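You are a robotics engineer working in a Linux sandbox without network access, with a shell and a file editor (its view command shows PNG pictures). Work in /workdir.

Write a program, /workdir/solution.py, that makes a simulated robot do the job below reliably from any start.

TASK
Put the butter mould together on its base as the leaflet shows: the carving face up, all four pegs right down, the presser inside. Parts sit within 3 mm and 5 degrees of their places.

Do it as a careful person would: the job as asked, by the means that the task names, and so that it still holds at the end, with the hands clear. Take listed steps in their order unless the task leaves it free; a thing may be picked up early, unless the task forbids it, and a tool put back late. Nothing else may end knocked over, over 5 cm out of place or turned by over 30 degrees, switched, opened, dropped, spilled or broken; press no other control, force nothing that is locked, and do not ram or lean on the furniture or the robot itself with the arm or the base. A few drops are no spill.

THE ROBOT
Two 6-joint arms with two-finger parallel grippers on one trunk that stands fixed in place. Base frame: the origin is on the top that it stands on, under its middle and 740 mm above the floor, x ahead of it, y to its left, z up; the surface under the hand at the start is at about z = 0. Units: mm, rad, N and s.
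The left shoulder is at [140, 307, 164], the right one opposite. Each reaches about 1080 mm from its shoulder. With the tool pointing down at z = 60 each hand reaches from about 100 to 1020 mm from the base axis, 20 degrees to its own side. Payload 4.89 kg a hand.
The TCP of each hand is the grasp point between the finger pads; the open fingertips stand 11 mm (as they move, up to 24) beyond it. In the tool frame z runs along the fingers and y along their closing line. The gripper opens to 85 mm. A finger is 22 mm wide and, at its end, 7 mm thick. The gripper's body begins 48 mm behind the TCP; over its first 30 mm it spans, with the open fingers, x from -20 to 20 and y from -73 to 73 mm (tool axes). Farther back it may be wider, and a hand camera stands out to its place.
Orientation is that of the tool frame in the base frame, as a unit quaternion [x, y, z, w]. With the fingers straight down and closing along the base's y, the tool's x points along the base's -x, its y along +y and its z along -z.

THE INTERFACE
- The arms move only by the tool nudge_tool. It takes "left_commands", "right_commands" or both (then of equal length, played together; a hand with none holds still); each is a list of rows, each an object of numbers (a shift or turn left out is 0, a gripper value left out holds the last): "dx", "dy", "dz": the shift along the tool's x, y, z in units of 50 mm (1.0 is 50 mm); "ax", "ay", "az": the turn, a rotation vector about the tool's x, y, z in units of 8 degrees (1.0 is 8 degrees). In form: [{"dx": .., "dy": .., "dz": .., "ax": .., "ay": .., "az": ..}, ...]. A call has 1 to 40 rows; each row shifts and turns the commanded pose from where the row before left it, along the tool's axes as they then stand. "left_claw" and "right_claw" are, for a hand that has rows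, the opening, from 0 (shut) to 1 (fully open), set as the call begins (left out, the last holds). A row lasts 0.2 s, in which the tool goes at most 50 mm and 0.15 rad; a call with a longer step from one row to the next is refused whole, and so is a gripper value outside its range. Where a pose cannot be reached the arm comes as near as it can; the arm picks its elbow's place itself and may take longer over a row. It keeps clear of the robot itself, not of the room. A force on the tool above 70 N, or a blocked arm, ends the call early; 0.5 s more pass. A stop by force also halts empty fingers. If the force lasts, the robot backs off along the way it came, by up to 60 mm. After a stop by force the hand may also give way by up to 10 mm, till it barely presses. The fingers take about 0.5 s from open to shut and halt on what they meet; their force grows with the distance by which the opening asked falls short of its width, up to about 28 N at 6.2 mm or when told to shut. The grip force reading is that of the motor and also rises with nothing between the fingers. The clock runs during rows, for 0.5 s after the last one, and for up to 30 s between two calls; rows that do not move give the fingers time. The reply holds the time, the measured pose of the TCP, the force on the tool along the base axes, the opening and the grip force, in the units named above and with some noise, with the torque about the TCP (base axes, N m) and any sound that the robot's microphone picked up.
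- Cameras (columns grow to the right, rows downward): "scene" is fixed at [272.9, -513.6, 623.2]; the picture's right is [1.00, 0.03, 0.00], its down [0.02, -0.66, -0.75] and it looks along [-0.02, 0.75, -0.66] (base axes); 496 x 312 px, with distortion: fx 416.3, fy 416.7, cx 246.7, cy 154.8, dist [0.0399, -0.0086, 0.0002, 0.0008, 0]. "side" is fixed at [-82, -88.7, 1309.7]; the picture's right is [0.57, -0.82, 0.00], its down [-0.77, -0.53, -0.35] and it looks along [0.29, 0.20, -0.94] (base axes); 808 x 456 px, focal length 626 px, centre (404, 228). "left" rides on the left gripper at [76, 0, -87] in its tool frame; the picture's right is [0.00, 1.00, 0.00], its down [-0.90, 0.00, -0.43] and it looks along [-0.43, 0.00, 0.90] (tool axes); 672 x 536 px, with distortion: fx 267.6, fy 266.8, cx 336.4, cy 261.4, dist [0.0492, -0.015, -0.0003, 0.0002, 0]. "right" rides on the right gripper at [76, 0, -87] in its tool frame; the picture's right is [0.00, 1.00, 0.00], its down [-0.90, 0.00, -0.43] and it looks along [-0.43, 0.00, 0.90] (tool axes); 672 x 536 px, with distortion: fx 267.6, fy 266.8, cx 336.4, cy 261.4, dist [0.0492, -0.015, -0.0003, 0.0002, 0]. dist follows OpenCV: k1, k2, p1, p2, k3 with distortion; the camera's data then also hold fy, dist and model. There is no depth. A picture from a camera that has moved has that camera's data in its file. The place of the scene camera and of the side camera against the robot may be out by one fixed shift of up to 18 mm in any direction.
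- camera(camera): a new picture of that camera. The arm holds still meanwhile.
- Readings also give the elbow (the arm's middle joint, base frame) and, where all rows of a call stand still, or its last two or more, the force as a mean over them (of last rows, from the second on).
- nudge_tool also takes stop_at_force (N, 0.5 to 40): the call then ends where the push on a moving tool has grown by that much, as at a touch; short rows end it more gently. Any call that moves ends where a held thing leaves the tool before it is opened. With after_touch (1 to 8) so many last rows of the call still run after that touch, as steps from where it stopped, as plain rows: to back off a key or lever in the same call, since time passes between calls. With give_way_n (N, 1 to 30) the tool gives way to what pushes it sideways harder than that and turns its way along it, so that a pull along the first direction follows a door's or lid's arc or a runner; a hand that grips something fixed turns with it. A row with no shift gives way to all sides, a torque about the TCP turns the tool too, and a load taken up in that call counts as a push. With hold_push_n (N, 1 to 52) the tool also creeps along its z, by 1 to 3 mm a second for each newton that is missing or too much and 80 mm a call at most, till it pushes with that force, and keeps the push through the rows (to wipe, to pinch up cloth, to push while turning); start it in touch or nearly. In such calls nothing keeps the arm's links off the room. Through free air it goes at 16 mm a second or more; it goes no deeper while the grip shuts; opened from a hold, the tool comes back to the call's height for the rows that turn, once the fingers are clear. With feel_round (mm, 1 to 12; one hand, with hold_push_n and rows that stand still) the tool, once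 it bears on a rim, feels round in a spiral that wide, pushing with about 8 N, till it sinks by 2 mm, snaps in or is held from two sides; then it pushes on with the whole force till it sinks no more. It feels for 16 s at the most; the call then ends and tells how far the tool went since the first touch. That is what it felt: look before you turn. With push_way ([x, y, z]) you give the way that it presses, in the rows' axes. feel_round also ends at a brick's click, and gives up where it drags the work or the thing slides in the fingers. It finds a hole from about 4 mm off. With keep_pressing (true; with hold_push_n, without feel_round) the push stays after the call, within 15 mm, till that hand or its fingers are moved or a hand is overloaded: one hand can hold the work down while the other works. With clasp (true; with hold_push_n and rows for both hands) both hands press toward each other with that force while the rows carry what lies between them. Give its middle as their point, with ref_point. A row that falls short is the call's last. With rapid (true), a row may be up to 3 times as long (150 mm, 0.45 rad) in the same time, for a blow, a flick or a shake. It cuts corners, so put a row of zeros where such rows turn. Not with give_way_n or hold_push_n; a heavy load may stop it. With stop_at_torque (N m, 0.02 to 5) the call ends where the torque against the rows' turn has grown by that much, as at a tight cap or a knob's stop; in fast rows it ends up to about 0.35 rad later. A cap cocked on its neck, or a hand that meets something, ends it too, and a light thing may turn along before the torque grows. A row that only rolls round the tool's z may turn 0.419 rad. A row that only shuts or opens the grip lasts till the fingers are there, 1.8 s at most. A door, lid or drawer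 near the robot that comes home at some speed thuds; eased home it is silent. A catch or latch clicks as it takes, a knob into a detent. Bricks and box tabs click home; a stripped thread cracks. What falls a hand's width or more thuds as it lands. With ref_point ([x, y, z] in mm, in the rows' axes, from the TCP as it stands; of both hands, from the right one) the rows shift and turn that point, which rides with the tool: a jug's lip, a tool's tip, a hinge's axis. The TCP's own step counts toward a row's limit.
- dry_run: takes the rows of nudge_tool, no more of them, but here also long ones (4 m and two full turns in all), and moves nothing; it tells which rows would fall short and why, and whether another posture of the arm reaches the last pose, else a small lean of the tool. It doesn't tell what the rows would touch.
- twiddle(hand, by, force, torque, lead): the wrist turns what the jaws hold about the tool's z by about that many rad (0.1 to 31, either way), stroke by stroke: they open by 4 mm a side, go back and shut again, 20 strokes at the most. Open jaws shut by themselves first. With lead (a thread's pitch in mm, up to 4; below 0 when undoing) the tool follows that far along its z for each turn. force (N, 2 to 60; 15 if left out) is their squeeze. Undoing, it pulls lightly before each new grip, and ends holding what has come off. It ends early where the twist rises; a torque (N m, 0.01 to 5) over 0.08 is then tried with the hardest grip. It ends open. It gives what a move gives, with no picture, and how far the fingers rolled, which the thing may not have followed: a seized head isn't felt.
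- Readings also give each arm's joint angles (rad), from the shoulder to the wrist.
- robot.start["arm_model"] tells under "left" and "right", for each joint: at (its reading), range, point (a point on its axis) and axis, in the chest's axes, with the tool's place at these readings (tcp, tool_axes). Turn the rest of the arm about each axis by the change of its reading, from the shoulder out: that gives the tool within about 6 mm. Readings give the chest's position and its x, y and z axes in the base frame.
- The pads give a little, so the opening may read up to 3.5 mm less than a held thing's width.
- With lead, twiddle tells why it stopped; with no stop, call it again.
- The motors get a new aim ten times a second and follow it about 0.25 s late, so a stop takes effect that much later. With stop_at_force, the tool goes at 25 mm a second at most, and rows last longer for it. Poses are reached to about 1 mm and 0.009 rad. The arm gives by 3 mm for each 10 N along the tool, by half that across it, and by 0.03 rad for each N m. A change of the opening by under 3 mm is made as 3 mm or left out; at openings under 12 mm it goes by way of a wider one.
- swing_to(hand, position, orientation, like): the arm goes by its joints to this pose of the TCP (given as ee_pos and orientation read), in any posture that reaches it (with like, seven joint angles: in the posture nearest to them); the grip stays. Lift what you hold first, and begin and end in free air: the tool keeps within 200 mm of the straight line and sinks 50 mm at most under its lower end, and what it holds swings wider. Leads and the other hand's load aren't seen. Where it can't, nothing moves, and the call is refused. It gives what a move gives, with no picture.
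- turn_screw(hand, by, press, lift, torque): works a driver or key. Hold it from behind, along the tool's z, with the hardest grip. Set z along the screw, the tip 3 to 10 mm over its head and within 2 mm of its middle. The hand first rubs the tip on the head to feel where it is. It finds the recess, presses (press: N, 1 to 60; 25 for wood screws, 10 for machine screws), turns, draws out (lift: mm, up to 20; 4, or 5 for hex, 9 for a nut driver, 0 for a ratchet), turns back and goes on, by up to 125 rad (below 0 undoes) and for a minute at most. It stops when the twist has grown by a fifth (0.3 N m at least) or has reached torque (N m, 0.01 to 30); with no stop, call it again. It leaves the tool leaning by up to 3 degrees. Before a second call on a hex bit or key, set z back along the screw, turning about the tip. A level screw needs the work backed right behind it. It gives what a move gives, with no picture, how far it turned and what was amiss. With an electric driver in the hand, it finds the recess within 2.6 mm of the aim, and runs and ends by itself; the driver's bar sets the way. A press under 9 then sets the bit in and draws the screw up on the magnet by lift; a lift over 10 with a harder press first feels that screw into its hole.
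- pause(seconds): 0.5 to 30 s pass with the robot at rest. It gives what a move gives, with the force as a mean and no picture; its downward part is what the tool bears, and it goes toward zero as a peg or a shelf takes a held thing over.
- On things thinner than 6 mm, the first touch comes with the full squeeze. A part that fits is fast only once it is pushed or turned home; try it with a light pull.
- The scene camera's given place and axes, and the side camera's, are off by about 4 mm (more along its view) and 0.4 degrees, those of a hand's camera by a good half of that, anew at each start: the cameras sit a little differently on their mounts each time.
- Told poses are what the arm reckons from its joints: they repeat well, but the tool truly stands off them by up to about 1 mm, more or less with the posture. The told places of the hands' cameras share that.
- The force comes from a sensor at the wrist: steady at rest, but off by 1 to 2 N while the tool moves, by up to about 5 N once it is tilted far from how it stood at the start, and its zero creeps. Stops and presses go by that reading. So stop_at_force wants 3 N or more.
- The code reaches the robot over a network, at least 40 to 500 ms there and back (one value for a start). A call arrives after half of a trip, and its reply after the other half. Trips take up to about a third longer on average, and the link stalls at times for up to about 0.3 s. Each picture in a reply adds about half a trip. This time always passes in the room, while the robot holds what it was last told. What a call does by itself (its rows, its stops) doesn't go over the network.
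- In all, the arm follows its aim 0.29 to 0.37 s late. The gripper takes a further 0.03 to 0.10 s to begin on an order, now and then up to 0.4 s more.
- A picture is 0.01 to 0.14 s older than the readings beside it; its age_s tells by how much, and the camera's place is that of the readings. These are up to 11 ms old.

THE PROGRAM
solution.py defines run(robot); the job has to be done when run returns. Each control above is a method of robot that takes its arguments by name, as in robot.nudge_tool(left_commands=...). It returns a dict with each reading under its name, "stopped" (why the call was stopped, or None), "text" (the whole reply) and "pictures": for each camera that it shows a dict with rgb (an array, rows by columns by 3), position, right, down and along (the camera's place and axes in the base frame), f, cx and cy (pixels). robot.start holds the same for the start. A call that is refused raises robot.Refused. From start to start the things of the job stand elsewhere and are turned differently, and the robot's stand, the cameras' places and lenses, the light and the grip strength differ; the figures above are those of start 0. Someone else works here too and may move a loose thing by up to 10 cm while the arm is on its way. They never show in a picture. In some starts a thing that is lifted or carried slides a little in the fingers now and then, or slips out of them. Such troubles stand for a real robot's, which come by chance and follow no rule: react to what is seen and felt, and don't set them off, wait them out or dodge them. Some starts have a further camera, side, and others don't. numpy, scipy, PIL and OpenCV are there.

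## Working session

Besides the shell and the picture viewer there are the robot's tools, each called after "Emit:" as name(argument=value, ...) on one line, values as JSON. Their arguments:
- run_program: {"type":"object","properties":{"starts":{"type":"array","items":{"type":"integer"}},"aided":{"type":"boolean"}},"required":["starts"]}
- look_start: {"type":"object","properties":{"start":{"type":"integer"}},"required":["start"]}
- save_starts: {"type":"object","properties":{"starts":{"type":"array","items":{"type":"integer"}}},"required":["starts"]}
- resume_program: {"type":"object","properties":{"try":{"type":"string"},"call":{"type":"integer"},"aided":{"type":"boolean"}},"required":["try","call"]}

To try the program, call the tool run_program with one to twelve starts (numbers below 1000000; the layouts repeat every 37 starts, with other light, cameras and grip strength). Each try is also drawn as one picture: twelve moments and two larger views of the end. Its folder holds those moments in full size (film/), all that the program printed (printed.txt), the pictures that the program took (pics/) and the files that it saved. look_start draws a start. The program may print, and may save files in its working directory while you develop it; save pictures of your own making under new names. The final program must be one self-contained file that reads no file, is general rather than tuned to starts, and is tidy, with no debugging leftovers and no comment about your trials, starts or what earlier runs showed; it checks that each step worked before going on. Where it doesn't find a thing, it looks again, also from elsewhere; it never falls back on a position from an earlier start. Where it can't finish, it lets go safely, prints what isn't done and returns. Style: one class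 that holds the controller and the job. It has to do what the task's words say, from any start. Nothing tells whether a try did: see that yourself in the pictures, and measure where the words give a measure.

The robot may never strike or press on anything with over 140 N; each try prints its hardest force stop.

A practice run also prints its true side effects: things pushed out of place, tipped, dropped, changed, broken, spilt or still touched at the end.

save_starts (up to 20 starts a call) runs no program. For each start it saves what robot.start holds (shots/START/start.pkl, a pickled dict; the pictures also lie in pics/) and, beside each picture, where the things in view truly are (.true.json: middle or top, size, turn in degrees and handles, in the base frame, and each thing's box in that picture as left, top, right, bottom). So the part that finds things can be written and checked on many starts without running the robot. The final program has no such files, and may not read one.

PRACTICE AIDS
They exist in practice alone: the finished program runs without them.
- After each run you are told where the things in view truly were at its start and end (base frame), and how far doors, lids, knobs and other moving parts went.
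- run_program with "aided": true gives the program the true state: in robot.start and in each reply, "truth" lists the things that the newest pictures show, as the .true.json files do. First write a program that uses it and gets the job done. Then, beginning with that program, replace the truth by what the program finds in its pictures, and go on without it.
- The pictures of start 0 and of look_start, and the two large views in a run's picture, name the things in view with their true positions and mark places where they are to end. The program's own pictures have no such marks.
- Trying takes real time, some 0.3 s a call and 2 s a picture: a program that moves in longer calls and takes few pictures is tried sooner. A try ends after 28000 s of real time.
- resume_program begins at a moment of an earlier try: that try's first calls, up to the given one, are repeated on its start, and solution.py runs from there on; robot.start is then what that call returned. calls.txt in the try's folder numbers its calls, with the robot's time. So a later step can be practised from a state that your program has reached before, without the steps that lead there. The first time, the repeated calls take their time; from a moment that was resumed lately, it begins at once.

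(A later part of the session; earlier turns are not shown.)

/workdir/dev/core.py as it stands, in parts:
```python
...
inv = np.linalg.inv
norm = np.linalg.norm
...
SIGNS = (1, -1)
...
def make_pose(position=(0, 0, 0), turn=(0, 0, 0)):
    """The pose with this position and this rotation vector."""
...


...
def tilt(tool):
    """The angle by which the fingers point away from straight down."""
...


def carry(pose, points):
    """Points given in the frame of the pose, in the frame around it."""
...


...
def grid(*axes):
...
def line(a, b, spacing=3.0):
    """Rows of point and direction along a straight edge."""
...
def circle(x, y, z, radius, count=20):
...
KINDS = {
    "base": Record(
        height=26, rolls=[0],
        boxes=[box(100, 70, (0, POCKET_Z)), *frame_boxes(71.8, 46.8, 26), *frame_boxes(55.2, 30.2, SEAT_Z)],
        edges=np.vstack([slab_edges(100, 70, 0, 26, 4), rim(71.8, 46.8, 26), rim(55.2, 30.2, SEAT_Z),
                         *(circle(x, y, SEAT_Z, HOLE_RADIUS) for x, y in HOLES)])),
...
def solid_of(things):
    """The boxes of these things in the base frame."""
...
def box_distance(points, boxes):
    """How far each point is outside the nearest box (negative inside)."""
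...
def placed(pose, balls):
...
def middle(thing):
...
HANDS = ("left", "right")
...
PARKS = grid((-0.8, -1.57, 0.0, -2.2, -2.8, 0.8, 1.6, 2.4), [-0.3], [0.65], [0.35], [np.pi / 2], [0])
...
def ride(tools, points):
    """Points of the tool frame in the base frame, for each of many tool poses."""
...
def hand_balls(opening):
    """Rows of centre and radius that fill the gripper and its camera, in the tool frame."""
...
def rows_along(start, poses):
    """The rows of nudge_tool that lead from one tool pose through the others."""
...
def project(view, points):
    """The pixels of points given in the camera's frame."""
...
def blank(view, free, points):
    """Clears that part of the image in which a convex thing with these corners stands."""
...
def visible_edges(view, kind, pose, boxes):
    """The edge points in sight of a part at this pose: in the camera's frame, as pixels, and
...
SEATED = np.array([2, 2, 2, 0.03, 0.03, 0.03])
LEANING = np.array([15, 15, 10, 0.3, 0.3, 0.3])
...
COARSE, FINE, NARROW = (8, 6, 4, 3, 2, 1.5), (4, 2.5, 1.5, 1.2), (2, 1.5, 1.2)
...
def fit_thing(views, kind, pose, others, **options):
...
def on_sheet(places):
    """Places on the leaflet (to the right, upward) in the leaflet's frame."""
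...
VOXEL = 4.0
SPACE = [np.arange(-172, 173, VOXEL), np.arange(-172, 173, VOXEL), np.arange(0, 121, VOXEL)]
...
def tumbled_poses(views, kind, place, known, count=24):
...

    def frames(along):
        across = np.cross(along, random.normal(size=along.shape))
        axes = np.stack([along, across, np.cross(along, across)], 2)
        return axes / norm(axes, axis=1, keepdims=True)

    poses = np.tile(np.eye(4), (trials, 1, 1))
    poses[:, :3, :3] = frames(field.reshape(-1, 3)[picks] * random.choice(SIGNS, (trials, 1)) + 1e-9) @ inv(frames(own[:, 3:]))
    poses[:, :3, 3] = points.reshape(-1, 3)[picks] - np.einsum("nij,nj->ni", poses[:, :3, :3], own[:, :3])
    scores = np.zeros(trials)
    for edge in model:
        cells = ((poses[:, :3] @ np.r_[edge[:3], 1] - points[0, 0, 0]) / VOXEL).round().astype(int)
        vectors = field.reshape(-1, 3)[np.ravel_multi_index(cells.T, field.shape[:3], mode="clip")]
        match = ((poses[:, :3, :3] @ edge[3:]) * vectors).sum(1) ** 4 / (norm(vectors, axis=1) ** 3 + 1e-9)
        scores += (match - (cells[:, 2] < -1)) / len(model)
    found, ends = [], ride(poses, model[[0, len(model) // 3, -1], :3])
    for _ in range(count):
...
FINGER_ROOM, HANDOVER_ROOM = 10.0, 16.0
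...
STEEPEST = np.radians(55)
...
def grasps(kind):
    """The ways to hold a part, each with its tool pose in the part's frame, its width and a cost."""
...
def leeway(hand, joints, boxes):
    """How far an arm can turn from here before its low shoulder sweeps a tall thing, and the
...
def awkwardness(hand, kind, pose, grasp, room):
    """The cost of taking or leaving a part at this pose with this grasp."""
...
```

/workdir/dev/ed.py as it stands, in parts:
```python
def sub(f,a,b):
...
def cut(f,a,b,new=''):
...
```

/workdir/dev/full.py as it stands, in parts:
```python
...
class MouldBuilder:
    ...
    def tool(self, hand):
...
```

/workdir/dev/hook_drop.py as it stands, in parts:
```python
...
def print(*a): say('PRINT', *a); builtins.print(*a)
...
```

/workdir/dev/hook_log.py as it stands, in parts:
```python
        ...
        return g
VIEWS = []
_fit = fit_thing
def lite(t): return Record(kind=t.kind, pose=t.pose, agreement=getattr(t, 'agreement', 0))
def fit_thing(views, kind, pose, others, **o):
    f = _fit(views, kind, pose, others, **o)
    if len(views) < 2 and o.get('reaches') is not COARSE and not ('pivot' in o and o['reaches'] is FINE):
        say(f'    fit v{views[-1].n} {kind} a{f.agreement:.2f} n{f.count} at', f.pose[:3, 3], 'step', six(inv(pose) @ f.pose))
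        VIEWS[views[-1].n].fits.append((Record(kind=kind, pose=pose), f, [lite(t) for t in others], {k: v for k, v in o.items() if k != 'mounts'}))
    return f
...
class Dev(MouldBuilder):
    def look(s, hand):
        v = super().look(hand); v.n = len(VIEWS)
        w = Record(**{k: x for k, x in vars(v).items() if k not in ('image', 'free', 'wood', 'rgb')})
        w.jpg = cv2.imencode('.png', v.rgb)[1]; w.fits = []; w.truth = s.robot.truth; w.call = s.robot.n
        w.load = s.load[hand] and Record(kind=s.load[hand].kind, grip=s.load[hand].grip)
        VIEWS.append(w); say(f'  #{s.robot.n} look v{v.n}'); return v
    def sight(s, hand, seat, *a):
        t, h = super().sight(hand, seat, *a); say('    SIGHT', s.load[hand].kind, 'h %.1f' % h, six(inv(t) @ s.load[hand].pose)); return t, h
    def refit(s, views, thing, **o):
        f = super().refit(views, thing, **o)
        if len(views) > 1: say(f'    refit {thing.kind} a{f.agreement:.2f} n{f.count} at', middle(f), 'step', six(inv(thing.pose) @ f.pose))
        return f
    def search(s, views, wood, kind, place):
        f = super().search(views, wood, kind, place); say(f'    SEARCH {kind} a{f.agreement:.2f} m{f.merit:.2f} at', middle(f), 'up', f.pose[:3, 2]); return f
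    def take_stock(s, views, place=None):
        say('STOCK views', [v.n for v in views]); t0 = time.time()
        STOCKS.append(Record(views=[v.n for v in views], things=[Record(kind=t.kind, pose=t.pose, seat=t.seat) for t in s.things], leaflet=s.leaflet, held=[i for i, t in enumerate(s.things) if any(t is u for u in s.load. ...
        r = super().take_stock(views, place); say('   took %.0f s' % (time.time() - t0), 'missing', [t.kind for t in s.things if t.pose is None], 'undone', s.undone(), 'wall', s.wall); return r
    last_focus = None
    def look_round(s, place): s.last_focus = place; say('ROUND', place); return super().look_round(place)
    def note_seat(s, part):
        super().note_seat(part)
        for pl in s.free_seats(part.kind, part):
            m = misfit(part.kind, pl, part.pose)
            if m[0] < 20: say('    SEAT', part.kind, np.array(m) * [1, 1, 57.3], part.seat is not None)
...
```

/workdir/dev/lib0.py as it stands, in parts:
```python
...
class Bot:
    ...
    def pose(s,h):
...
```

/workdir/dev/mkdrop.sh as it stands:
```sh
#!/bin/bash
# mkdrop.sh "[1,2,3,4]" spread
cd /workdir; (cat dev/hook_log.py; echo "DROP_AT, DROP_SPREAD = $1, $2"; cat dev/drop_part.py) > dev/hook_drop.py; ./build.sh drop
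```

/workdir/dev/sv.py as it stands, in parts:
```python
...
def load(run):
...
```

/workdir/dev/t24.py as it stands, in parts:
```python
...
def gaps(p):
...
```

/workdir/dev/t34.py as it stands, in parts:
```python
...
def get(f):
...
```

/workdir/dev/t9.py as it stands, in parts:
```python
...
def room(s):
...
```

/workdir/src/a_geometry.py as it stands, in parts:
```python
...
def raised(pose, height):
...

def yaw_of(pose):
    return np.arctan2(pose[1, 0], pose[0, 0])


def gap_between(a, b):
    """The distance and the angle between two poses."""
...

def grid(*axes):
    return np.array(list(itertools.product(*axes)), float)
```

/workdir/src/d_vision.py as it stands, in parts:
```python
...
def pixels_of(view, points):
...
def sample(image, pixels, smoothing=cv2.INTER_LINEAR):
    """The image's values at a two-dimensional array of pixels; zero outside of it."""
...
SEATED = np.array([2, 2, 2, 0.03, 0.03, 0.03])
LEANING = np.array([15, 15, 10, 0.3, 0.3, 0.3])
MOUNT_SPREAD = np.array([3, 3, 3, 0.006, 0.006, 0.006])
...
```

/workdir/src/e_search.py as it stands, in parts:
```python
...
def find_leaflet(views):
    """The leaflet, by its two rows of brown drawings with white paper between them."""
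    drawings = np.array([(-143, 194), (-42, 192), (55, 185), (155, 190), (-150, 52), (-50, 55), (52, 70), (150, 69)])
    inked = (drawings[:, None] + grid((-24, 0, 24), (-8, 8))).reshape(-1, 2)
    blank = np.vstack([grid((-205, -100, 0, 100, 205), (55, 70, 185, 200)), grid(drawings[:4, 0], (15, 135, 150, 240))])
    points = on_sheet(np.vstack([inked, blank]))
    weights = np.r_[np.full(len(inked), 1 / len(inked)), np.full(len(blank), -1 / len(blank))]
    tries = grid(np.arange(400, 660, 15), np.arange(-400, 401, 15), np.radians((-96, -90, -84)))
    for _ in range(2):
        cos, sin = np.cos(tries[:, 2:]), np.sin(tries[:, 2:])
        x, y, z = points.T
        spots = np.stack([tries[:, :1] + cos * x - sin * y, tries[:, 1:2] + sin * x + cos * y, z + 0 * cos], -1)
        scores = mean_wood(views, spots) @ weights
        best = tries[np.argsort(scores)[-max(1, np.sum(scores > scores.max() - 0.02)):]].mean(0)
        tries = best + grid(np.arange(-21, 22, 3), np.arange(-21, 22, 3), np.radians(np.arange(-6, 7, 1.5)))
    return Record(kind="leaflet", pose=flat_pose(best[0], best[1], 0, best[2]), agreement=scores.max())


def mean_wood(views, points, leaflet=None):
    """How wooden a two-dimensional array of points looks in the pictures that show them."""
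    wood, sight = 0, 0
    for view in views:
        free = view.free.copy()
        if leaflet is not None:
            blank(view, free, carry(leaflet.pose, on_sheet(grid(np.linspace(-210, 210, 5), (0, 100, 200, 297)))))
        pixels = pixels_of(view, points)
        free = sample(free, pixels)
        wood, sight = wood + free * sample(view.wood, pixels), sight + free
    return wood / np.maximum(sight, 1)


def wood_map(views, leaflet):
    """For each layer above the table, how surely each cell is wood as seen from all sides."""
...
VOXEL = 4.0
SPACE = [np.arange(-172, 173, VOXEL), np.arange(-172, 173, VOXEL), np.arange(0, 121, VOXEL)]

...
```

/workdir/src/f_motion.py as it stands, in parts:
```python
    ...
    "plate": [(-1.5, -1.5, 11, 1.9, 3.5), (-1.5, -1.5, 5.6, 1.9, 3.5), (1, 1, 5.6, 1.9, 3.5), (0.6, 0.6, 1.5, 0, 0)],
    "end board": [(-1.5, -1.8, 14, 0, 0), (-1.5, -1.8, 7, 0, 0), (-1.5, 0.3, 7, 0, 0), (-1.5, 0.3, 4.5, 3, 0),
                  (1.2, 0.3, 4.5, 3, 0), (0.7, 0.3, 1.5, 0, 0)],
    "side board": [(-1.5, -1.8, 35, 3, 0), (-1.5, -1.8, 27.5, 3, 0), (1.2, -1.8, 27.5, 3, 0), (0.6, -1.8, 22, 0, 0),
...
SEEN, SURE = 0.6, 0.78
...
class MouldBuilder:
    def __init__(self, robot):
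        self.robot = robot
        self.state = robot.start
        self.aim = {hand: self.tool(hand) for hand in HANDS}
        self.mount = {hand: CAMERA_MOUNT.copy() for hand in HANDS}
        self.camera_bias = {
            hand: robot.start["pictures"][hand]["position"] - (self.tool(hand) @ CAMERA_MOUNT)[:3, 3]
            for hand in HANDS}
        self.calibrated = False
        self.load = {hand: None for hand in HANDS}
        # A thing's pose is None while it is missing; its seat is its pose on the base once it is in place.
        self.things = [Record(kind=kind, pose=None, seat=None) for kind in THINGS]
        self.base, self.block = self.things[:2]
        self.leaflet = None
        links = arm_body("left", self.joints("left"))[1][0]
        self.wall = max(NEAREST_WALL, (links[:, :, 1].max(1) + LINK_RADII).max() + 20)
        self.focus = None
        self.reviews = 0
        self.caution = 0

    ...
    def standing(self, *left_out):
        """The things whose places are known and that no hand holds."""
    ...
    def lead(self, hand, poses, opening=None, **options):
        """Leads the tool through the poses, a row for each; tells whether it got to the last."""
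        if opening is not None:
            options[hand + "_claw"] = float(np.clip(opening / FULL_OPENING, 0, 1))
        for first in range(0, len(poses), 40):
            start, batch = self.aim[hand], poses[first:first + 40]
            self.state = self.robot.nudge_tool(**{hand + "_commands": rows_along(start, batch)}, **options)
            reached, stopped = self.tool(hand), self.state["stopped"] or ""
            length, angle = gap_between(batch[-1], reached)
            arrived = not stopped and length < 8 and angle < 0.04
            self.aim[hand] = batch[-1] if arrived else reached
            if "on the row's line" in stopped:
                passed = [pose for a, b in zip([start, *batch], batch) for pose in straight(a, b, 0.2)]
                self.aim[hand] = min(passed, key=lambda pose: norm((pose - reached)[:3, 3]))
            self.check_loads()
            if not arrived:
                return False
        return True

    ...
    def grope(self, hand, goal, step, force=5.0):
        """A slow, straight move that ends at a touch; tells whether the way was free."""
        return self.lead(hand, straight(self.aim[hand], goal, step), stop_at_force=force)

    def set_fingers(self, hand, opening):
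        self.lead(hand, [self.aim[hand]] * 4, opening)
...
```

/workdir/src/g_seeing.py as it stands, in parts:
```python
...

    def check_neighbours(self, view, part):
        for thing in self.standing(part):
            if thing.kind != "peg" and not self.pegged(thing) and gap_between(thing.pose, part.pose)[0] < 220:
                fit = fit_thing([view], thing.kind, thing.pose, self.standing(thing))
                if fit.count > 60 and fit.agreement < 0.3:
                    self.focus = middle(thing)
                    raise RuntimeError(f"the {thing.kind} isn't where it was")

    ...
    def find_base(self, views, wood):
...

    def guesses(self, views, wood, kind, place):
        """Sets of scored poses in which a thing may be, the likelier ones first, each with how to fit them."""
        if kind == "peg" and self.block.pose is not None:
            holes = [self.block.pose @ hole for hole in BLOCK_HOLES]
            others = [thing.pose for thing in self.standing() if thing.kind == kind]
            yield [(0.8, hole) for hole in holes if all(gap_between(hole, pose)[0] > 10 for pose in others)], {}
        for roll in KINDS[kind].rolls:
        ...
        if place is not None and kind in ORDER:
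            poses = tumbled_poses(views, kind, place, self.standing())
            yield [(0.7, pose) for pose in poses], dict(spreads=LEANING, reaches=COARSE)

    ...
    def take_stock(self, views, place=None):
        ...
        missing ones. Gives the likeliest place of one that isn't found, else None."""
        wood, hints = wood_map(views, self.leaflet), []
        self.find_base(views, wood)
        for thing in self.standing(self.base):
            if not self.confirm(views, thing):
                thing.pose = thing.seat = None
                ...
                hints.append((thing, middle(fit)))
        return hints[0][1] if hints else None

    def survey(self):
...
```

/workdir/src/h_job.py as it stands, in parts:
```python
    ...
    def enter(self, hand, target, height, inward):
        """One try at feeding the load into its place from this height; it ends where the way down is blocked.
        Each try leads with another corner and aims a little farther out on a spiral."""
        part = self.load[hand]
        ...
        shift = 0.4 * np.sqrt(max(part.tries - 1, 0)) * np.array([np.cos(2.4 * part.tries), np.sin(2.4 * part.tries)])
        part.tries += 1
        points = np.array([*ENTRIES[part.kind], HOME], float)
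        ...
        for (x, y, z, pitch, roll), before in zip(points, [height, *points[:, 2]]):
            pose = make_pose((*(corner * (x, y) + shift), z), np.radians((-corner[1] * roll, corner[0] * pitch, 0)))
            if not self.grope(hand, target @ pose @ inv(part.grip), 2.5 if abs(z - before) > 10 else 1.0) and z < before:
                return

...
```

```bash
cd /workdir; cat > /tmp/v2.py <<'E'
import os
O=dict(kv.split('=') for kv in os.environ.get('O','').split(',') if kv)
def o(k,d): return type(d)(O.get(k,d))
def straight_edges(view):
    red, green, blue = np.log(cv2.GaussianBlur(view.image, (0, 0), o('blur',0.8)) + 20).transpose(2, 0, 1)
    detector = cv2.createLineSegmentDetector()
    found = [detector.detect(np.clip(image, 0, 255).astype(np.uint8))[0] for image in (o('gl',120) * (green - np.median(green)) + 128, o('gc',350) * (red - green))]
    ends = np.vstack([lines.reshape(-1, 2, 2) for lines in found if lines is not None])
    return ends[norm(ends[:, 1] - ends[:, 0], axis=1) > o('len',10)]
def edge_planes(view, points, known, leaflet):
    ends = straight_edges(view)
    labels = np.zeros(view.free.shape, np.float32)
    for index, (a, b) in enumerate(ends.round().astype(int).tolist()):
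        cv2.line(labels, a, b, index + 1)
    labels *= view.free
    blank(view, labels, carry(leaflet.pose, on_sheet(grid(np.linspace(-210, 210, 5), (0, 100, 200, 297)))))
    for thing in known:
        boxes = solid_of([other for other in known if other is not thing])
        for pixel in visible_edges(view, thing.kind, thing.pose, boxes)[1]:
            cv2.circle(labels, pixel.round().astype(int).tolist(), o('rad',3), 0, -1)
    distance, nearest = distance_transform_edt(labels == 0, return_indices=True)
    seen = carry(inv(view.camera), points)
    column, row = np.clip(project(view, seen).round().astype(int), 0, np.array(labels.shape[::-1]) - 1).T
    along = (ends[:, 1] - ends[:, 0])[labels[tuple(nearest[:, row, column])].astype(int) - 1]
    normals = np.cross(seen, np.c_[along, 0 * row]) @ view.camera[:3, :3].T
    closeness = np.exp(-(distance[row, column] * seen[:, 2] / view.focal[0] / o('near',4.)) ** 2)
    return closeness, normals / (norm(normals, axis=1, keepdims=True) + 1e-9)
def edge_field(views, points, known, leaflet):
    closeness, normals = map(np.array, zip(*(edge_planes(view, points, known, leaflet) for view in views)))
    likely = np.flatnonzero(closeness.sum(0) > o('min',1.5))
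    likely = likely[box_distance(points[likely], solid_of(known)) > o('out',1.)]
    closeness, normals, field = closeness[:, likely], normals[:, likely], np.zeros_like(points)
    for a, b in itertools.combinations(normals, 2):
        along = np.cross(a, b) + 1e-9
        along /= norm(along, axis=1, keepdims=True)
        votes = np.clip((closeness * np.exp(-((normals * along).sum(2) / o('ang',0.12)) ** 2)).sum(0) - o('min',1.5), 0, o('cap',1.5))
        better = votes > norm(field[likely], axis=1)
        field[likely[better]] = (votes[:, None] * along)[better]
    return field
def tumbled_poses(views, kind, place, known, leaflet, count=24):
    points = np.stack(np.meshgrid(*SPACE, indexing="ij"), -1) + place * [1, 1, 0]
    shape, points = points.shape[:3], points.reshape(-1, 3)
    field = edge_field(views, points, known, leaflet)
    model = line((0, 0, 0), (0, 0, KINDS[kind].height)) if kind == "peg" else KINDS[kind].edges[::o('st',4)]
    random, weights, trials = np.random.default_rng(0), (field ** 2).sum(-1) + 1e-9, o('n',100000)
    picks = random.choice(len(weights), trials, p=weights / weights.sum())
    own = model[random.integers(len(model), size=trials)]
    def frames(along):
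        across = np.cross(along, random.normal(size=along.shape))
        axes = np.stack([along, across, np.cross(along, across)], 2)
        return axes / norm(axes, axis=1, keepdims=True)
    def score(poses):
        scores = 0
        for edge in model:
            cells = ((poses[:, :3] @ np.r_[edge[:3], 1] - points[0]) / VOXEL).round().astype(int)
            vectors = field[np.ravel_multi_index(cells.T, shape, mode="clip")]
            scores += ((poses[:, :3, :3] @ edge[3:]) * vectors).sum(1) ** 4 / (norm(vectors, axis=1) ** 3 + 1e-9) - (cells[:, 2] < -1)
        return scores
    poses = np.tile(np.eye(4), (trials, 1, 1))
    poses[:, :3, :3] = frames(field[picks] * random.choice(SIGNS, (trials, 1)) + 1e-9) @ inv(frames(own[:, 3:]))
    poses[:, :3, 3] = points[picks] - np.einsum("nij,nj->ni", poses[:, :3, :3], own[:, :3])
    poses = poses[np.argsort(score(poses))[-o('keep',2000):]]
    scores = score(poses)
    for _ in range(o('it',40)):
        moved = poses @ make_pose(random.normal(0, 2, 3), random.normal(0, 0.06, 3))
        new = score(moved); better = new > scores
        poses[better], scores[better] = moved[better], new[better]
    found, ends = [], ride(poses, model[[0, len(model) // 3, -1], :3])
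    for _ in range(count):
        best = scores.argmax()
        found.append(poses[best])
        scores[norm(ends - ends[best], axis=2).max(1) < 12] = -np.inf
    return found
E
export OMP_NUM_THREADS=1; python dev/t34.py /tmp/v2.py
```

```text
_15_1 plat r0 x2 0.92/0.91 | _23_1 end  r0 x15 0.73/0.42 | _23_2 end  r0 x9 0.71/0.41 | _23_3 end  r0 x11 0.72/0.44 | _2_1 pres r1 x10 0.84/0.75 | _7_1 plat r6 x2 0.90/0.95 | _2_1 side r0 x2 0.88/0.61 | _10_1 end  r0 x2 0.60/0.39 | _10_3 end  r0 x3 0.60/0.40 | _10_4 end  r0 x2 0.64/0.37 | _1_2 end  r22 x2 0.80/0.35 | _3_2 end  r0 x3 0.81/0.50 | _3_5 end  r0 x2 0.82/0.50 | _4_2 end  r0 x11 0.86/0.58 | _4_5 end  r2 x5 0.67/0.38 | _4_8 end  r0 x9 0.73/0.45 | _5_1 side r0 x2 0.91/0.58 | _5_3 side r2 x3 0.67/0.52 | _6_2 side r0 x4 0.92/0.60 | _8_1 end  r2 x2 0.78/0.55 | _8_3 end  r0 x6 0.75/0.58
missed 0 of 21 time 3.8
```

```bash
cd /workdir; cat > dev/t35.py <<'E'
from t34 import *
for f in sorted(glob.glob('cases/*start10_1*')+glob.glob('cases/*start4_5*')+glob.glob('cases/*start5_3*')+glob.glob('cases/*start23_1*')):
    c=get(f); P=core.tumbled_poses(c.views,c.kind,c.focus,c.known,c.leaflet)
    fits=[fit_thing(c.views,c.kind,p,c.known,spreads=LEANING,reaches=COARSE) for p in P]
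    b=max(fits,key=lambda x:x.agreement); print(f,'%.2f'%b.agreement)
    base=c.known[0]
    for v in c.views:
        x=fit_thing([v],c.kind,b.pose,c.known,spreads=SEATED/[2,2,2,6,6,6],reaches=NARROW); y=fit_thing([v],'base',base.pose,c.known[1:]+[b],spreads=SEATED/[2,2,2,6,6,6])
        print('  ',v.hand[0],v.tool[:3,3].round(),'%.2f n%d'%(x.agreement,x.count),middle(x)-middle(b),'base %.2f'%y.agreement,middle(y)-middle(base))
E
python dev/t35.py /tmp/v2.py
```

```text
cases/023_start23_1.pkl 0.73
   r [252. 212. 213.] 0.69 n187 [-0.42  0.08  0.12] base 0.89 [-0.09 -0.15 -0.49]
   r [195.  73. 210.] 0.65 n195 [ 0.14 -0.25 -0.11] base 0.82 [ 0.24  0.02 -0.18]
   r [286. -44. 210.] 0.89 n152 [ 0.2  -0.12  0.08] base 0.92 [ 0.38  0.29 -0.27]
   r [434. -22. 211.] 0.84 n151 [-0.2   0.45 -0.35] base 0.86 [0.1  0.58 0.19]
   r [489. 115. 211.] 0.67 n166 [-0.04  0.03 -0.29] base 0.93 [-0.17  0.29 -0.4 ]
   r [397. 233. 210.] 0.73 n192 [-0.34 -0.18 -0.09] base 0.95 [-0.63  0.25  0.24]
cases/025_start10_1.pkl 0.60
   r [ 45. 359. 331.] 0.82 n214 [ 0.79 -1.52  0.64] base 0.95 [ 1.92 -1.56  1.52]
   r [ 49. 162. 211.] 0.54 n204 [ 1.02 -1.24 -0.18] base 0.97 [ 1.75 -1.29  1.3 ]
   r [142.  46. 210.] 0.70 n199 [ 0.41 -1.31 -0.66] base 0.88 [ 1.04 -0.93  0.17]
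   l [288.  65. 210.] 0.91 n217 [-0.09 -0.22 -0.87] base 0.97 [0.59 0.13 0.33]
   l [343. 203. 210.] 0.93 n202 [-0.63 -0.09 -1.08] base 0.94 [-0.06 -0.02 -0.31]
   l [252. 320. 210.] 0.96 n198 [-0.27 -0.14 -0.78] base 0.98 [ 0.28 -0.53 -0.45]
cases/025_start4_5.pkl 0.67
   l [309. 309. 210.] 0.83 n191 [ 0.56 -0.03 -0.26] base 0.98 [-0.38 -0.93 -0.43]
   l [185. 227. 210.] 0.83 n201 [ 0.6  -0.38  0.09] base 0.96 [-0.13 -1.01 -0.04]
   r [194.  79. 210.] 0.83 n205 [-0.55  0.   -1.34] base 0.88 [-1.56 -0.71 -1.01]
   r [327.  14. 209.] 0.90 n161 [-0.12  0.18 -0.51] base 0.98 [-1.17  0.05 -1.16]
   r [450.  96. 209.] 0.88 n157 [-0.54  0.76 -1.17] base 0.98 [-1.4  -0.03 -0.85]
   r [440. 245. 210.] 0.85 n165 [-0.73  0.23 -1.28] base 0.97 [-1.85 -0.3  -1.27]
cases/025_start5_3.pkl 0.67
   r [323. 310. 211.] 0.93 n213 [ 0.62  0.37 -0.92] base 0.92 [ 2.17 -0.97 -1.22]
   r [268. 171. 211.] 0.89 n212 [ 0.3   0.61 -0.96] base 0.75 [ 1.67 -0.46 -1.  ]
   r [360.  55. 210.] 0.94 n191 [-0.45  0.82 -0.8 ] base 0.89 [ 0.81 -0.61 -0.57]
   r [507.  77. 211.] 0.88 n213 [-0.69  0.04 -0.76] base 0.89 [ 0.78 -1.13 -0.13]
   r [561. 214. 210.] 0.88 n213 [ 0.14 -0.82 -0.69] base 0.85 [ 1.29 -1.75 -0.53]
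   r [470. 330. 210.] 0.94 n196 [ 0.85 -0.54 -0.93] base 0.96 [ 1.98 -1.77 -0.86]
```

```bash
cd /workdir; cat > dev/t36.py <<'E'
"""why can't a part be taken"""
from common import *
from t9 import room
from collections import Counter
run,k,idx=sys.argv[1],int(sys.argv[2]),sys.argv[3]
S=pickle.load(open(f'runs/{run}/stocks.pkl','rb'))[k]
th=[t for t in S.things if t.pose is not None]
p=[t for t in th if t.kind==idx and t.seat is None][0]; print(p.pose.round(2))
R=room(int(run.split('start')[1])%37)
sets={'room':R,'leaflet':solid_of([S.leaflet]),**{f'{t.kind}{i}':solid_of([t]) for i,t in enumerate(th) if t is not p}}
rm=Record(boxes=sum(sets.values(),[]),leeway={h:leeway(h,PARKS[0],R) for h in HANDS})
for g in grasps(p.kind):
    T=p.pose@g.tool
    if tilt(T)<STEEPEST:
        b=placed(T,hand_balls(g.width+FINGER_ROOM)); gaps={n:(box_distance(b[:,:3],x)-b[:,3]).min() for n,x in sets.items()}; n=min(gaps,key=gaps.get)
        if gaps[n]>-4: print(g.width,'c%.0f'%g.cost,'tilt %.0f'%np.degrees(tilt(T)),n,'%.1f'%gaps[n],[awkwardness(h,p.kind,p.pose,g,rm) for h in HANDS])
E
python dev/t36.py 025_start3 -1 "end board" | head -50
```

```text
[[  0.21   0.58   0.79 480.67]
 [  0.98  -0.13  -0.17 180.04]
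 [  0.     0.8   -0.59  38.02]
 [  0.     0.     0.     1.  ]]
```

```bash
cd /workdir; sed -i 's/if gaps\[n\]>-4:/if gaps[n]>-14:/' dev/t36.py; python dev/t36.py 025_start3 -1 "end board" | tail -n +5 | head -40; python - <<'E'
import sys; sys.path[:0]=['.','dev']
from core import *
from collections import defaultdict
d=defaultdict(set)
for k in ('end board','side board','plate','presser'):
  d.clear()
  for g in grasps(k):
    z=g.tool[:3,2]; y=g.tool[:3,1]
    d[(g.width,round(g.cost//12))].add(int(round(np.degrees(tilt(g.tool)))))
  print(k,{a:sorted(b) for a,b in d.items()})
E
```

```text
59 c12 tilt 21 leaflet -7.4 [inf, inf]
59 c20 tilt 21 leaflet -7.0 [inf, inf]
59 c27 tilt 21 leaflet -6.0 [inf, inf]
59 c34 tilt 21 leaflet -4.5 [inf, inf]
55 c28 tilt 46 leaflet -13.3 [inf, inf]
55 c36 tilt 46 leaflet -13.4 [inf, inf]
55 c43 tilt 46 leaflet -13.4 [inf, inf]
55 c50 tilt 46 leaflet -13.5 [inf, inf]
55 c28 tilt 46 leaflet -13.3 [inf, inf]
55 c36 tilt 46 leaflet -13.4 [inf, inf]
55 c43 tilt 46 leaflet -13.4 [inf, inf]
55 c50 tilt 46 leaflet -13.5 [inf, inf]
16 c55 tilt 54 base0 -12.6 [inf, inf]
16 c47 tilt 55 base0 -12.6 [inf, inf]
16 c42 tilt 54 base0 -12.6 [inf, inf]
16 c42 tilt 55 base0 -12.6 [inf, inf]
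end board {(16, 0): [0, 15, 30, 45, 60, 75, 90, 105, 120, 135, 150, 165, 180], (59, 1): [0, 15, 30, 45, 60, 75, 90, 105], (59, 2): [0, 15, 30, 45, 60, 75, 90, 105], (55, 2): [90], (55, 3): [90], (55, 4): [90], (16, 3): [0, 15, 30, 45, 60, 75, 90, 105, 120, 135, 150, 165, 180], (16, 4): [0, 180]}
side board {(16, 0): [0, 15, 30, 45, 60, 75, 90, 105, 120, 135, 150, 165, 180], (16, 1): [0, 15, 30, 45, 135, 150, 165, 180], (55, 1): [90], (55, 2): [90], (55, 3): [90], (55, 4): [90], (16, 2): [0, 15, 30, 45, 60, 75, 90, 105, 120, 135, 150, 165, 180], (16, 3): [0, 15, 30, 45, 135, 150, 165, 180]}
plate {(59, 0): [0, 15, 30, 45, 60, 75, 90, 105, 120, 135, 150, 165, 180], (59, 1): [0, 15, 30, 45, 60, 75, 90, 105, 120, 135, 150, 165, 180], (59, 2): [0, 15, 30, 45, 60, 75, 90, 105, 120, 135, 150, 165, 180], (59, 3): [0, 15, 165, 180], (14, 2): [90], (14, 1): [90]}
presser {(32, 0): [0, 15, 30, 45, 60, 75, 90, 105, 120, 135], (18, 1): [45, 60, 75, 90], (12, 3): [90], (12, 2): [90]}
```

```bash
cd /workdir; awk '/^TAKE.*end board/{p=1} /^PRINT/{if(p)exit} p' runs/025_start1/log.txt | grep -E "SIGHT|rows|RIVAL" | tail -n +8 | cut -c1-125 | sed "s/{'stop_at': 5.0}//; s/w 16.1 g 3.//" | head -50; cat dev/tr.py | head -20
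```

```text
  #66 t156.8 r rows12  pos [364.7  39.4 175.5] F [-1.1  0.7  0.3] w 16.0 g 34 
    SIGHT end board h 98.3 [ 1.04  0.27 97.99 -0.09 -0.42 -0.05]
  #68 t159.2 r rows7  pos [365.   39.3 103.4] F [0.2 0.7 0.2] w 16.0 g 34 
    SIGHT end board h 25.8 [ 0.33  0.49 25.71 -0.18 -0.03 -0.04]
  #70 t161.3 r rows5  pos [366.5  37.   91.8] F [-0.5  0.4 -0.1] w 16.0 g 34 
  #71 t163.4 r rows7  pos [367.1  36.1  84.6] F [-0.5  0.2 -0.1] w 16.0 g 34 
  #72 t164.7 r rows3  pos [367.4  38.5  84.4] F [-0.1  0.3  0.3] w 16.0 g 34 
  #73 t169.1 r rows19  pos [365.3  39.2  84.7] F [-1.2  0.2  4. ] w 16.0 g 34 
  #74 t170.4 r rows3  pos [363.8  38.9  84.7] F [1.9 0.6 4.7] w 16.0 g 34 
  #75 t174.9 r rows19  pos [364.5  39.5  81.7] F [1.4 0.1 0.3] w 16.0 g 34 in row 19 (right hand): the force 
    RIVAL end board a0.67->0.79 n110 [ 0.56 -0.01  0.15 -0.01 -0.93 -0.  ]
    SIGHT end board h 4.5 [ 1.09  0.43  4.08 -0.01 -0.57  0.07]
  #77 t178.2 r rows11  pos [364.2  37.3  92. ] F [ 0.   0.4 -0.7] w 16.0 g 34 
  #78 t180.2 r rows7  pos [363.7  37.5  84.9] F [-0.3  0.7  0.3] w 16.0 g 34 
  #79 t181.5 r rows3  pos [363.5  38.3  84.6] F [0.2 0.7 0.1] w 16.0 g 34 
  #80 t186.0 r rows19  pos [367.1  39.   83. ] F [-1.1 -0.2  4.1] w 16.0 g 34 
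  #81 t187.2 r rows3  pos [369.4  39.   83.1] F [-1.7  0.8  3.7] w 16.0 g 34 
  #82 t191.7 r rows19  pos [367.5  39.   81.7] F [-1.2  0.9  2.4] w 16.0 g 34 
  #83 t193.2 r rows6  pos [367.6  39.   81.7] F [-0.2  1.   0.8] w 16.0 g 34 in row 4 (right hand): the force
    SIGHT end board h 5.0 [-1.82  1.12  4.24  0.22 -0.92  0.13]
  #85 t196.9 r rows13  pos [369.   36.4  94.6] F [-0.2  0.4 -0.7] w 16.0 g 34 
  #86 t199.2 r rows8  pos [368.9  36.2  87.1] F [-0.6  0.6  0.3] w 16.0 g 34 
  #87 t200.4 r rows3  pos [369.1  38.4  86.9] F [-0.4  0.6  0. ] w 16.0 g 34 
  #88 t204.9 r rows19  pos [367.6  38.1  85.6] F [-0.2 -0.5  0.3] w 16.0 g 34 
  #89 t206.2 r rows3  pos [364.3  38.1  85.9] F [-0.2 -0.1 -0.4] w 16.0 g 34 
  #90 t210.6 r rows19  pos [366.7  38.1  81.7] F [-0.5  0.4  0.5] w 16.0 g 34 
  #91 t211.9 r rows6  pos [366.7  38.1  81.7] F [-0.4  0.6  0.7] w 16.0 g 34 in row 3 (right hand): the force
    SIGHT end board h 5.0 [-1.1   2.05  4.2   0.24 -0.9   0.16]
  #93 t215.8 r rows14  pos [365.8  35.6  94.7] F [-0.2  0.3 -0.6] w 16.0 g 34 
  #94 t218.1 r rows8  pos [365.6  35.5  87.4] F [-0.1  0.6  0.1] w 16.0 g 34 
  #95 t219.3 r rows3  pos [366.2  37.8  87.2] F [ 0.1  0.6 -0.3] w 16.0 g 34 
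  #96 t223.8 r rows19  pos [368.9  37.9  85.2] F [-0.4  0.5 -0.1] w 16.0 g 34 
  #97 t225.1 r rows3  pos [371.8  37.6  84.6] F [-0.7  0.4  0.2] w 16.0 g 34 
  #98 t229.5 r rows19  pos [369.5  37.4  84.1] F [-0.2  0.2 -0.1] w 16.0 g 34 
  #99 t231.4 r rows6  pos [369.6  37.4  81.8] F [0.1 0.6 0.5] w 16.0 g 34 in row 6 (right hand): the force on
    SIGHT end board h 5.5 [-3.41  2.38  4.44 -0.14 -1.31  0.15]
  #101 t235.1 r rows13  pos [371.7  36.6  94.8] F [-0.5  0.7 -0.2] w 16.0 g 34 
  #102 t237.2 r rows7  pos [370.7  36.3  87.5] F [-0.1  0.4  0.1] w 16.0 g 34 
  #103 t238.4 r rows3  pos [371.3  38.4  87.5] F [-0.8  0.7  0. ] w 16.0 g 34 
  #104 t242.9 r rows19  pos [368.2  38.3  86.5] F [0.4 0.8 0.1] w 16.0 g 34 
  #105 t244.1 r rows3  pos [365.5  38.5  86. ] F [-0.1  0.  -0.2] w 16.0 g 34 
  #106 t248.6 r rows19  pos [368.7  38.3  82. ] F [-0.5  0.6 -0.3] w 16.0 g 34 
  #107 t249.9 r rows6  pos [368.7  38.4  81.6] F [-0.3  0.7  1. ] w 16.0 g 33 in row 3 (right hand): the forc
    SIGHT end board h 5.1 [-2.73  1.54  4.19 -0.11 -1.08  0.12]
  #109 t253.8 r rows14  pos [366.1  37.3  95.5] F [-0.4  0.3 -0.7] w 16.0 g 34 
  #110 t255.8 r rows7  pos [366.3  36.9  88.6] F [ 0.   0.7 -0.3] w 16.0 g 34 
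  #111 t257.1 r rows3  pos [365.9  39.1  88.2] F [-0.7 -0.2  0.1] w 16.0 g 34 
  #112 t261.6 r rows19  pos [368.5  39.5  84.7] F [-0.4  0.7  0.5] w 16.0 g 34 
  #113 t262.9 r rows3  pos [371.7  38.8  85.4] F [-1.1  1.2 -0.1] w 16.0 g 33 
  #114 t267.4 r rows19  pos [370.4  38.6  83.8] F [-0.5  0.6  0.3] w 16.0 g 34 
"""tr.py run name v..: truth in the base's own frame"""
import sys; sys.path[:0]=['.','dev']
from core import *
import pickle
np.set_printoptions(suppress=True,precision=1,linewidth=200)
V=pickle.load(open(f'runs/{sys.argv[1]}/views.pkl','rb'))
for n in sys.argv[3:]:
    v=V[int(n)]; b=[t for t in v.truth if t['name']=='mould base']
    B=flat_pose(*b[0]['centre'][:2],0,np.radians(b[0]['yaw'])) if b else np.eye(4)
    print(n,b and b[0]['centre'][:2],' | '.join(f"{t['name'][:5]} {carry(inv(B),np.array(t['centre']))} t{t['tilt']} z{t['foot_top_z']}" for t in v.truth if any(k in t['name'] for k in sys.argv[2].split(',')) and (not b or norm(carry(inv(B),np.array(t['centre']))[:2])<130)))
```

```bash
cd /workdir; cat > /tmp/e3.py <<'E'
import sys; sys.path[:0]=['dev']
from ed import *
f='src/e_search.py'
s=open(f).read(); s=s[:s.index('def edge_planes(')]+'''def straight_edges(view):
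    """The end points of the picture's straight edges, in brightness and in colour."""
    red, green, _ = np.log(cv2.GaussianBlur(view.image, (0, 0), 0.8) + 20).transpose(2, 0, 1)
    found = [cv2.createLineSegmentDetector().detect(np.clip(image, 0, 255).astype(np.uint8))[0]
             for image in (120 * (green - np.median(green)) + 128, 350 * (red - green))]
    ends = np.vstack([np.zeros((1, 1, 4)) if lines is None else lines for lines in found]).reshape(-1, 2, 2)
    return ends[norm(ends[:, 1] - ends[:, 0], axis=1) > 10]


def edge_planes(view, points, known, leaflet):
    """How closely each point is seen on an edge that no known thing explains, and the normal
    of the plane through that edge and the eye."""
    ends, labels = straight_edges(view), np.zeros_like(view.free)
    for index, (a, b) in enumerate(ends.round().astype(int).tolist()):
        cv2.line(labels, a, b, index + 1)
    labels *= off_sheet(view, leaflet)
    for thing in known:
        boxes = solid_of([other for other in known if other is not thing])
        for pixel in visible_edges(view, thing.kind, thing.pose, boxes)[1]:
            cv2.circle(labels, pixel.round().astype(int).tolist(), 3, 0, -1)
    distance, nearest = distance_transform_edt(labels == 0, return_indices=True)
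    seen = carry(inv(view.camera), points)
    column, row = np.clip(project(view, seen).round().astype(int), 0, np.array(labels.shape[::-1]) - 1).T
    along = np.vstack([(1, 0), ends[:, 1] - ends[:, 0]])[labels[tuple(nearest[:, row, column])].astype(int)]
    closeness = np.exp(-(distance[row, column] * seen[:, 2] / view.focal[0] / VOXEL) ** 2)
    return closeness, unit(np.cross(seen, np.c_[along, 0 * row])) @ view.camera[:3, :3].T


def edge_field(views, points, known, leaflet):
    """For each point, the direction of the edge that runs through it; the longer, the more pictures agree."""
    closeness, normals = map(np.array, zip(*(edge_planes(view, points, known, leaflet) for view in views)))
    likely = np.flatnonzero(closeness.sum(0) > 1.5)
    likely = likely[box_distance(points[likely], solid_of(known)) > 1]
    closeness, normals, field = closeness[:, likely], normals[:, likely], np.full_like(points, 1e-6)
    for a, b in itertools.combinations(normals, 2):
        along = unit(np.cross(a, b))
        votes = np.clip((closeness * np.exp(-((normals * along).sum(2) / 0.12) ** 2)).sum(0) - 1.5, 0, 1.5)
        better = votes > norm(field[likely], axis=1)
        field[likely[better]] = (votes[:, None] * along)[better]
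    return field


def tumbled_poses(views, kind, place, known, leaflet, trials=100000):
    """The poses near a place in which a part's edges match best. Each trial lays a point of the
    part's edges on one of the field and spins the part round that edge; the best are then improved."""
    points = SPACE.reshape(-1, 3) + place * [1, 1, 0]
    field, random = edge_field(views, points, known, leaflet), np.random.default_rng(0)
    model = line((0, 0, 0), (0, 0, KINDS[kind].height)) if kind == "peg" else KINDS[kind].edges[::4]

    def frames(along):
        across = unit(np.cross(along, random.normal(size=along.shape)))
        return np.stack([along, across, np.cross(along, across)], 2)

    def score(poses):
        total = 0
        for edge in model:
            cells = ((poses[:, :3] @ np.r_[edge[:3], 1] - points[0]) / VOXEL).round().astype(int)
            vectors = field[np.ravel_multi_index(cells.T, SPACE.shape[:3], mode="clip")]
            match = ((poses[:, :3, :3] @ edge[3:]) * unit(vectors)).sum(1) ** 4
            total += match * norm(vectors, axis=1) - (cells[:, 2] < -1)
        return total

    picks = random.choice(len(field), trials, p=(field ** 2).sum(1) / (field ** 2).sum())
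    own = model[random.integers(len(model), size=trials)]
    poses = np.tile(np.eye(4), (trials, 1, 1))
    poses[:, :3, :3] = frames(unit(field[picks]) * random.choice(SIGNS, (trials, 1))) @ inv(frames(own[:, 3:]))
    poses[:, :3, 3] = points[picks] - np.einsum("nij,nj->ni", poses[:, :3, :3], own[:, :3])
    poses = poses[np.argsort(score(poses))[-2000:]]
    scores = score(poses)
    for _ in range(40):
        moved = poses @ make_pose(random.normal(0, 2, 3), random.normal(0, 0.06, 3))
        gains = score(moved) - scores
        poses[gains > 0], scores = moved[gains > 0], scores + np.maximum(gains, 0)
    found, corners = [], ride(poses, model[[0, len(model) // 3, -1], :3])
    for _ in range(24):
        found.append(poses[scores.argmax()])
        scores[norm(corners - corners[scores.argmax()], axis=2).max(1) < 12] = -np.inf
    return found
'''
open(f,'w').write(s)
sub(f,'SPACE = [np.arange(-172, 173, VOXEL), np.arange(-172, 173, VOXEL), np.arange(0, 121, VOXEL)]','SPACE = np.mgrid[-172:173:VOXEL, -172:173:VOXEL, 0:121:VOXEL].transpose(1, 2, 3, 0)')
sub(f,'''def mean_wood(''','''def off_sheet(view, leaflet):
    """An image that is 1 where neither the robot nor the leaflet's drawings are."""
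    free = view.free.copy()
    blank(view, free, carry(leaflet.pose, on_sheet(grid(np.linspace(-210, 210, 5), (0, 100, 200, 297)))))
    return free


def mean_wood(''')
sub(f,'''        free = view.free.copy()
        if leaflet is not None:
            blank(view, free, carry(leaflet.pose, on_sheet(grid(np.linspace(-210, 210, 5), (0, 100, 200, 297)))))
        pixels = pixels_of(view, points)
        free = sample(free, pixels)
''','''        pixels = pixels_of(view, points)
        free = sample(view.free if leaflet is None else off_sheet(view, leaflet), pixels)
''')
sub(f,"blank = np.vstack([grid((-205","white = np.vstack([grid((-205")
sub(f,"np.vstack([inked, blank])","np.vstack([inked, white])")
sub(f,"np.full(len(blank), -1 / len(blank))","np.full(len(white), -1 / len(white))")
f='src/a_geometry.py'
sub(f,'''def grid(*axes):''','''def unit(vectors):
    return (vectors + 1e-12) / norm(vectors + 1e-12, axis=-1, keepdims=True)


def grid(*axes):''')
sub(f,'''def yaw_of(pose):
    return np.arctan2(pose[1, 0], pose[0, 0])


''','')
open('dev/common.py','a').write('def yaw_of(T): return np.arctan2(T[1,0],T[0,0])\n')
f='src/g_seeing.py'
sub(f,'tumbled_poses(views, kind, place, self.standing())','tumbled_poses(views, kind, place, self.standing(), self.leaflet)')
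sub(f,'''    def check_neighbours(self, view, part):
''','''    def check_neighbours(self, view, part):
        """Makes sure that the things near a part are where they were; the knuckles hide the lowest rows."""
        view = Record(**{**vars(view), "free": view.free * (np.arange(len(view.free)) < 370)[:, None]})
''')
sub(f,'''        wood, hints = wood_map(views, self.leaflet), []
        self.find_base(views, wood)
''','''        wood, hints = wood_map(views, self.leaflet) * self.uncluttered, []
        self.find_base(views, wood)
        if place is not None:
            self.register(views)
''')
sub(f,'''        return hints[0][1] if hints else None
''','''        if not hints and not self.calibrated:
            self.uncluttered = cv2.erode(np.float32(wood[0] < 0.3), None)
        return hints[0][1] if hints else None
''')
sub(f,'''    def guesses(self''','''    def register(self, views):
        """Evens out the arms' small errors between pictures that show the base well."""
        for view in views:
            fit = fit_thing([view], "base", self.base.pose, self.standing(self.base), spreads=SEATED / STEADY)
            if fit.count > 150 and fit.agreement > SEEN:
                view.camera = self.base.pose @ inv(fit.pose) @ view.camera

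    def guesses(self''')
sub('src/d_vision.py','LEANING = np','STEADY = np.array([1, 1, 1, 6, 6, 6])\nLEANING = np')
f='src/f_motion.py'
sub(f,'''        self.leaflet = None
''','''        self.leaflet = None
        # The map's cells without wooden things that have no part in the job
        self.uncluttered = 1
''')
cut(f,'''            self.state = self.robot.nudge_tool(''','''            self.aim[hand] = batch[-1] if arrived''','''            # After a fast move the arm may need a rest to catch up with its aim.
            for rows in rows_along(start, batch), rows_along(start, 4 * [start]):
                self.state = self.robot.nudge_tool(**{hand + "_commands": rows}, **options)
                reached, stopped = self.tool(hand), self.state["stopped"] or ""
                length, angle = gap_between(batch[-1], reached)
                arrived = not stopped and length < 8 and angle < 0.04
                if arrived or stopped:
                    break
''')
sub(f,'''        """A slow, straight move that ends at a touch; tells whether the way was free."""
''','''        """A slow, straight move that ends at a touch; tells whether the way was free.
        It makes up for what the arm has missed sideways so far."""
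        self.aim[hand] = raised(self.tool(hand), self.aim[hand][2, 3] - self.tool(hand)[2, 3])
''')
sub(f,'''    "end board": [(-1.5, -1.8, 14, 0, 0), (-1.5, -1.8, 7, 0, 0), (-1.5, 0.3, 7, 0, 0), (-1.5, 0.3, 4.5, 3, 0),
                  (1.2, 0.3, 4.5, 3, 0), (0.7, 0.3, 1.5, 0, 0)],''','''    "end board": [(-1.8, -1.8, 14, 0, 0), (-1.8, -1.8, 8, 3, 0), (-1.8, 0.7, 8, 3, 0), (-1.8, 0.7, 4.5, 3, 0),
                  (1.4, 0.7, 4.5, 3, 0), (1, 0.7, 1.5, 0, 0)],''')
f='src/h_job.py'
cut(f,'''        Each try leads with another corner''','''        part.tries += 1''','''        Each try leads with another corner and slides farther; with a peg it aims farther out on a spiral."""
        part = self.load[hand]
        corner = np.array([(-1) ** part.tries, inward or (-1) ** (part.tries // 2)])
        stretch = min(1 + part.tries / 5, 2)
        spiral = 0.4 * np.sqrt(max(part.tries - 1, 0)) * (part.kind == "peg")
        shift = spiral * np.array([np.cos(2.4 * part.tries), np.sin(2.4 * part.tries)])
''')
sub(f,'''            pose = make_pose((*(corner * (x, y) + shift), z), np.radians((-corner[1] * roll, corner[0] * pitch, 0)))
            if not self.grope(hand, target @ pose @ inv(part.grip), 2.5 if abs(z - before) > 10 else 1.0) and z < before:
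                return''','''            lean = np.radians((-corner[1] * roll, corner[0] * pitch, 0))
            goal = target @ make_pose((*(stretch * corner * (x, y) + shift), z), lean) @ inv(part.grip)
            if not self.grope(hand, goal, 2.5 if abs(z - before) > 10 else 1.0) and z < before:
                return''')
s=open('dev/hook_log.py').read()
s=s.replace("if len(views) < 2 and o.get('reaches') is not COARSE","if len(views) < 2 and not QUIET and o.get('reaches') is not COARSE").replace("VIEWS = []\n","VIEWS = []; QUIET = []\n")
s=s.replace("    last_focus = None\n","    def register(s, views): QUIET.append(1); super().register(views); QUIET.pop()\n    last_focus = None\n")
open('dev/hook_log.py','w').write(s)
E
python /tmp/e3.py; dev/mkdrop.sh "[0,5,6,7,8,9]" 20; python dev/t34.py
```

```text
long 663; long 714; 
_15_1 plat r0 x4 0.92/0.91 | _23_1 end  r0 x13 0.73/0.47 | _23_2 end  r0 x8 0.71/0.41 | _23_3 end  r0 x11 0.72/0.49 | _2_1 pres r0 x11 0.84/0.75 | _7_1 plat r4 x2 0.90/0.95 | _2_1 side r0 x2 0.88/0.61 | _10_1 end  r0 x3 0.60/0.39 | _10_3 end  r0 x3 0.60/0.40 | _10_4 end  r0 x3 0.64/0.37 | _1_2 end  r13 x2 0.80/0.38 | _3_2 end  r0 x5 0.81/0.50 | _3_5 end  r0 x2 0.82/0.50 | _4_2 end  r0 x11 0.86/0.48 | _4_5 end  r2 x5 0.67/0.36 | _4_8 end  r0 x8 0.75/0.45 | _5_1 side r0 x2 0.91/0.58 | _5_3 side r2 x1 0.67/0.58 | _6_2 side r0 x4 0.92/0.60 | _8_1 end  r2 x2 0.78/0.55 | _8_3 end  r0 x6 0.75/0.58
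missed 0 of 21 time 5.0
```

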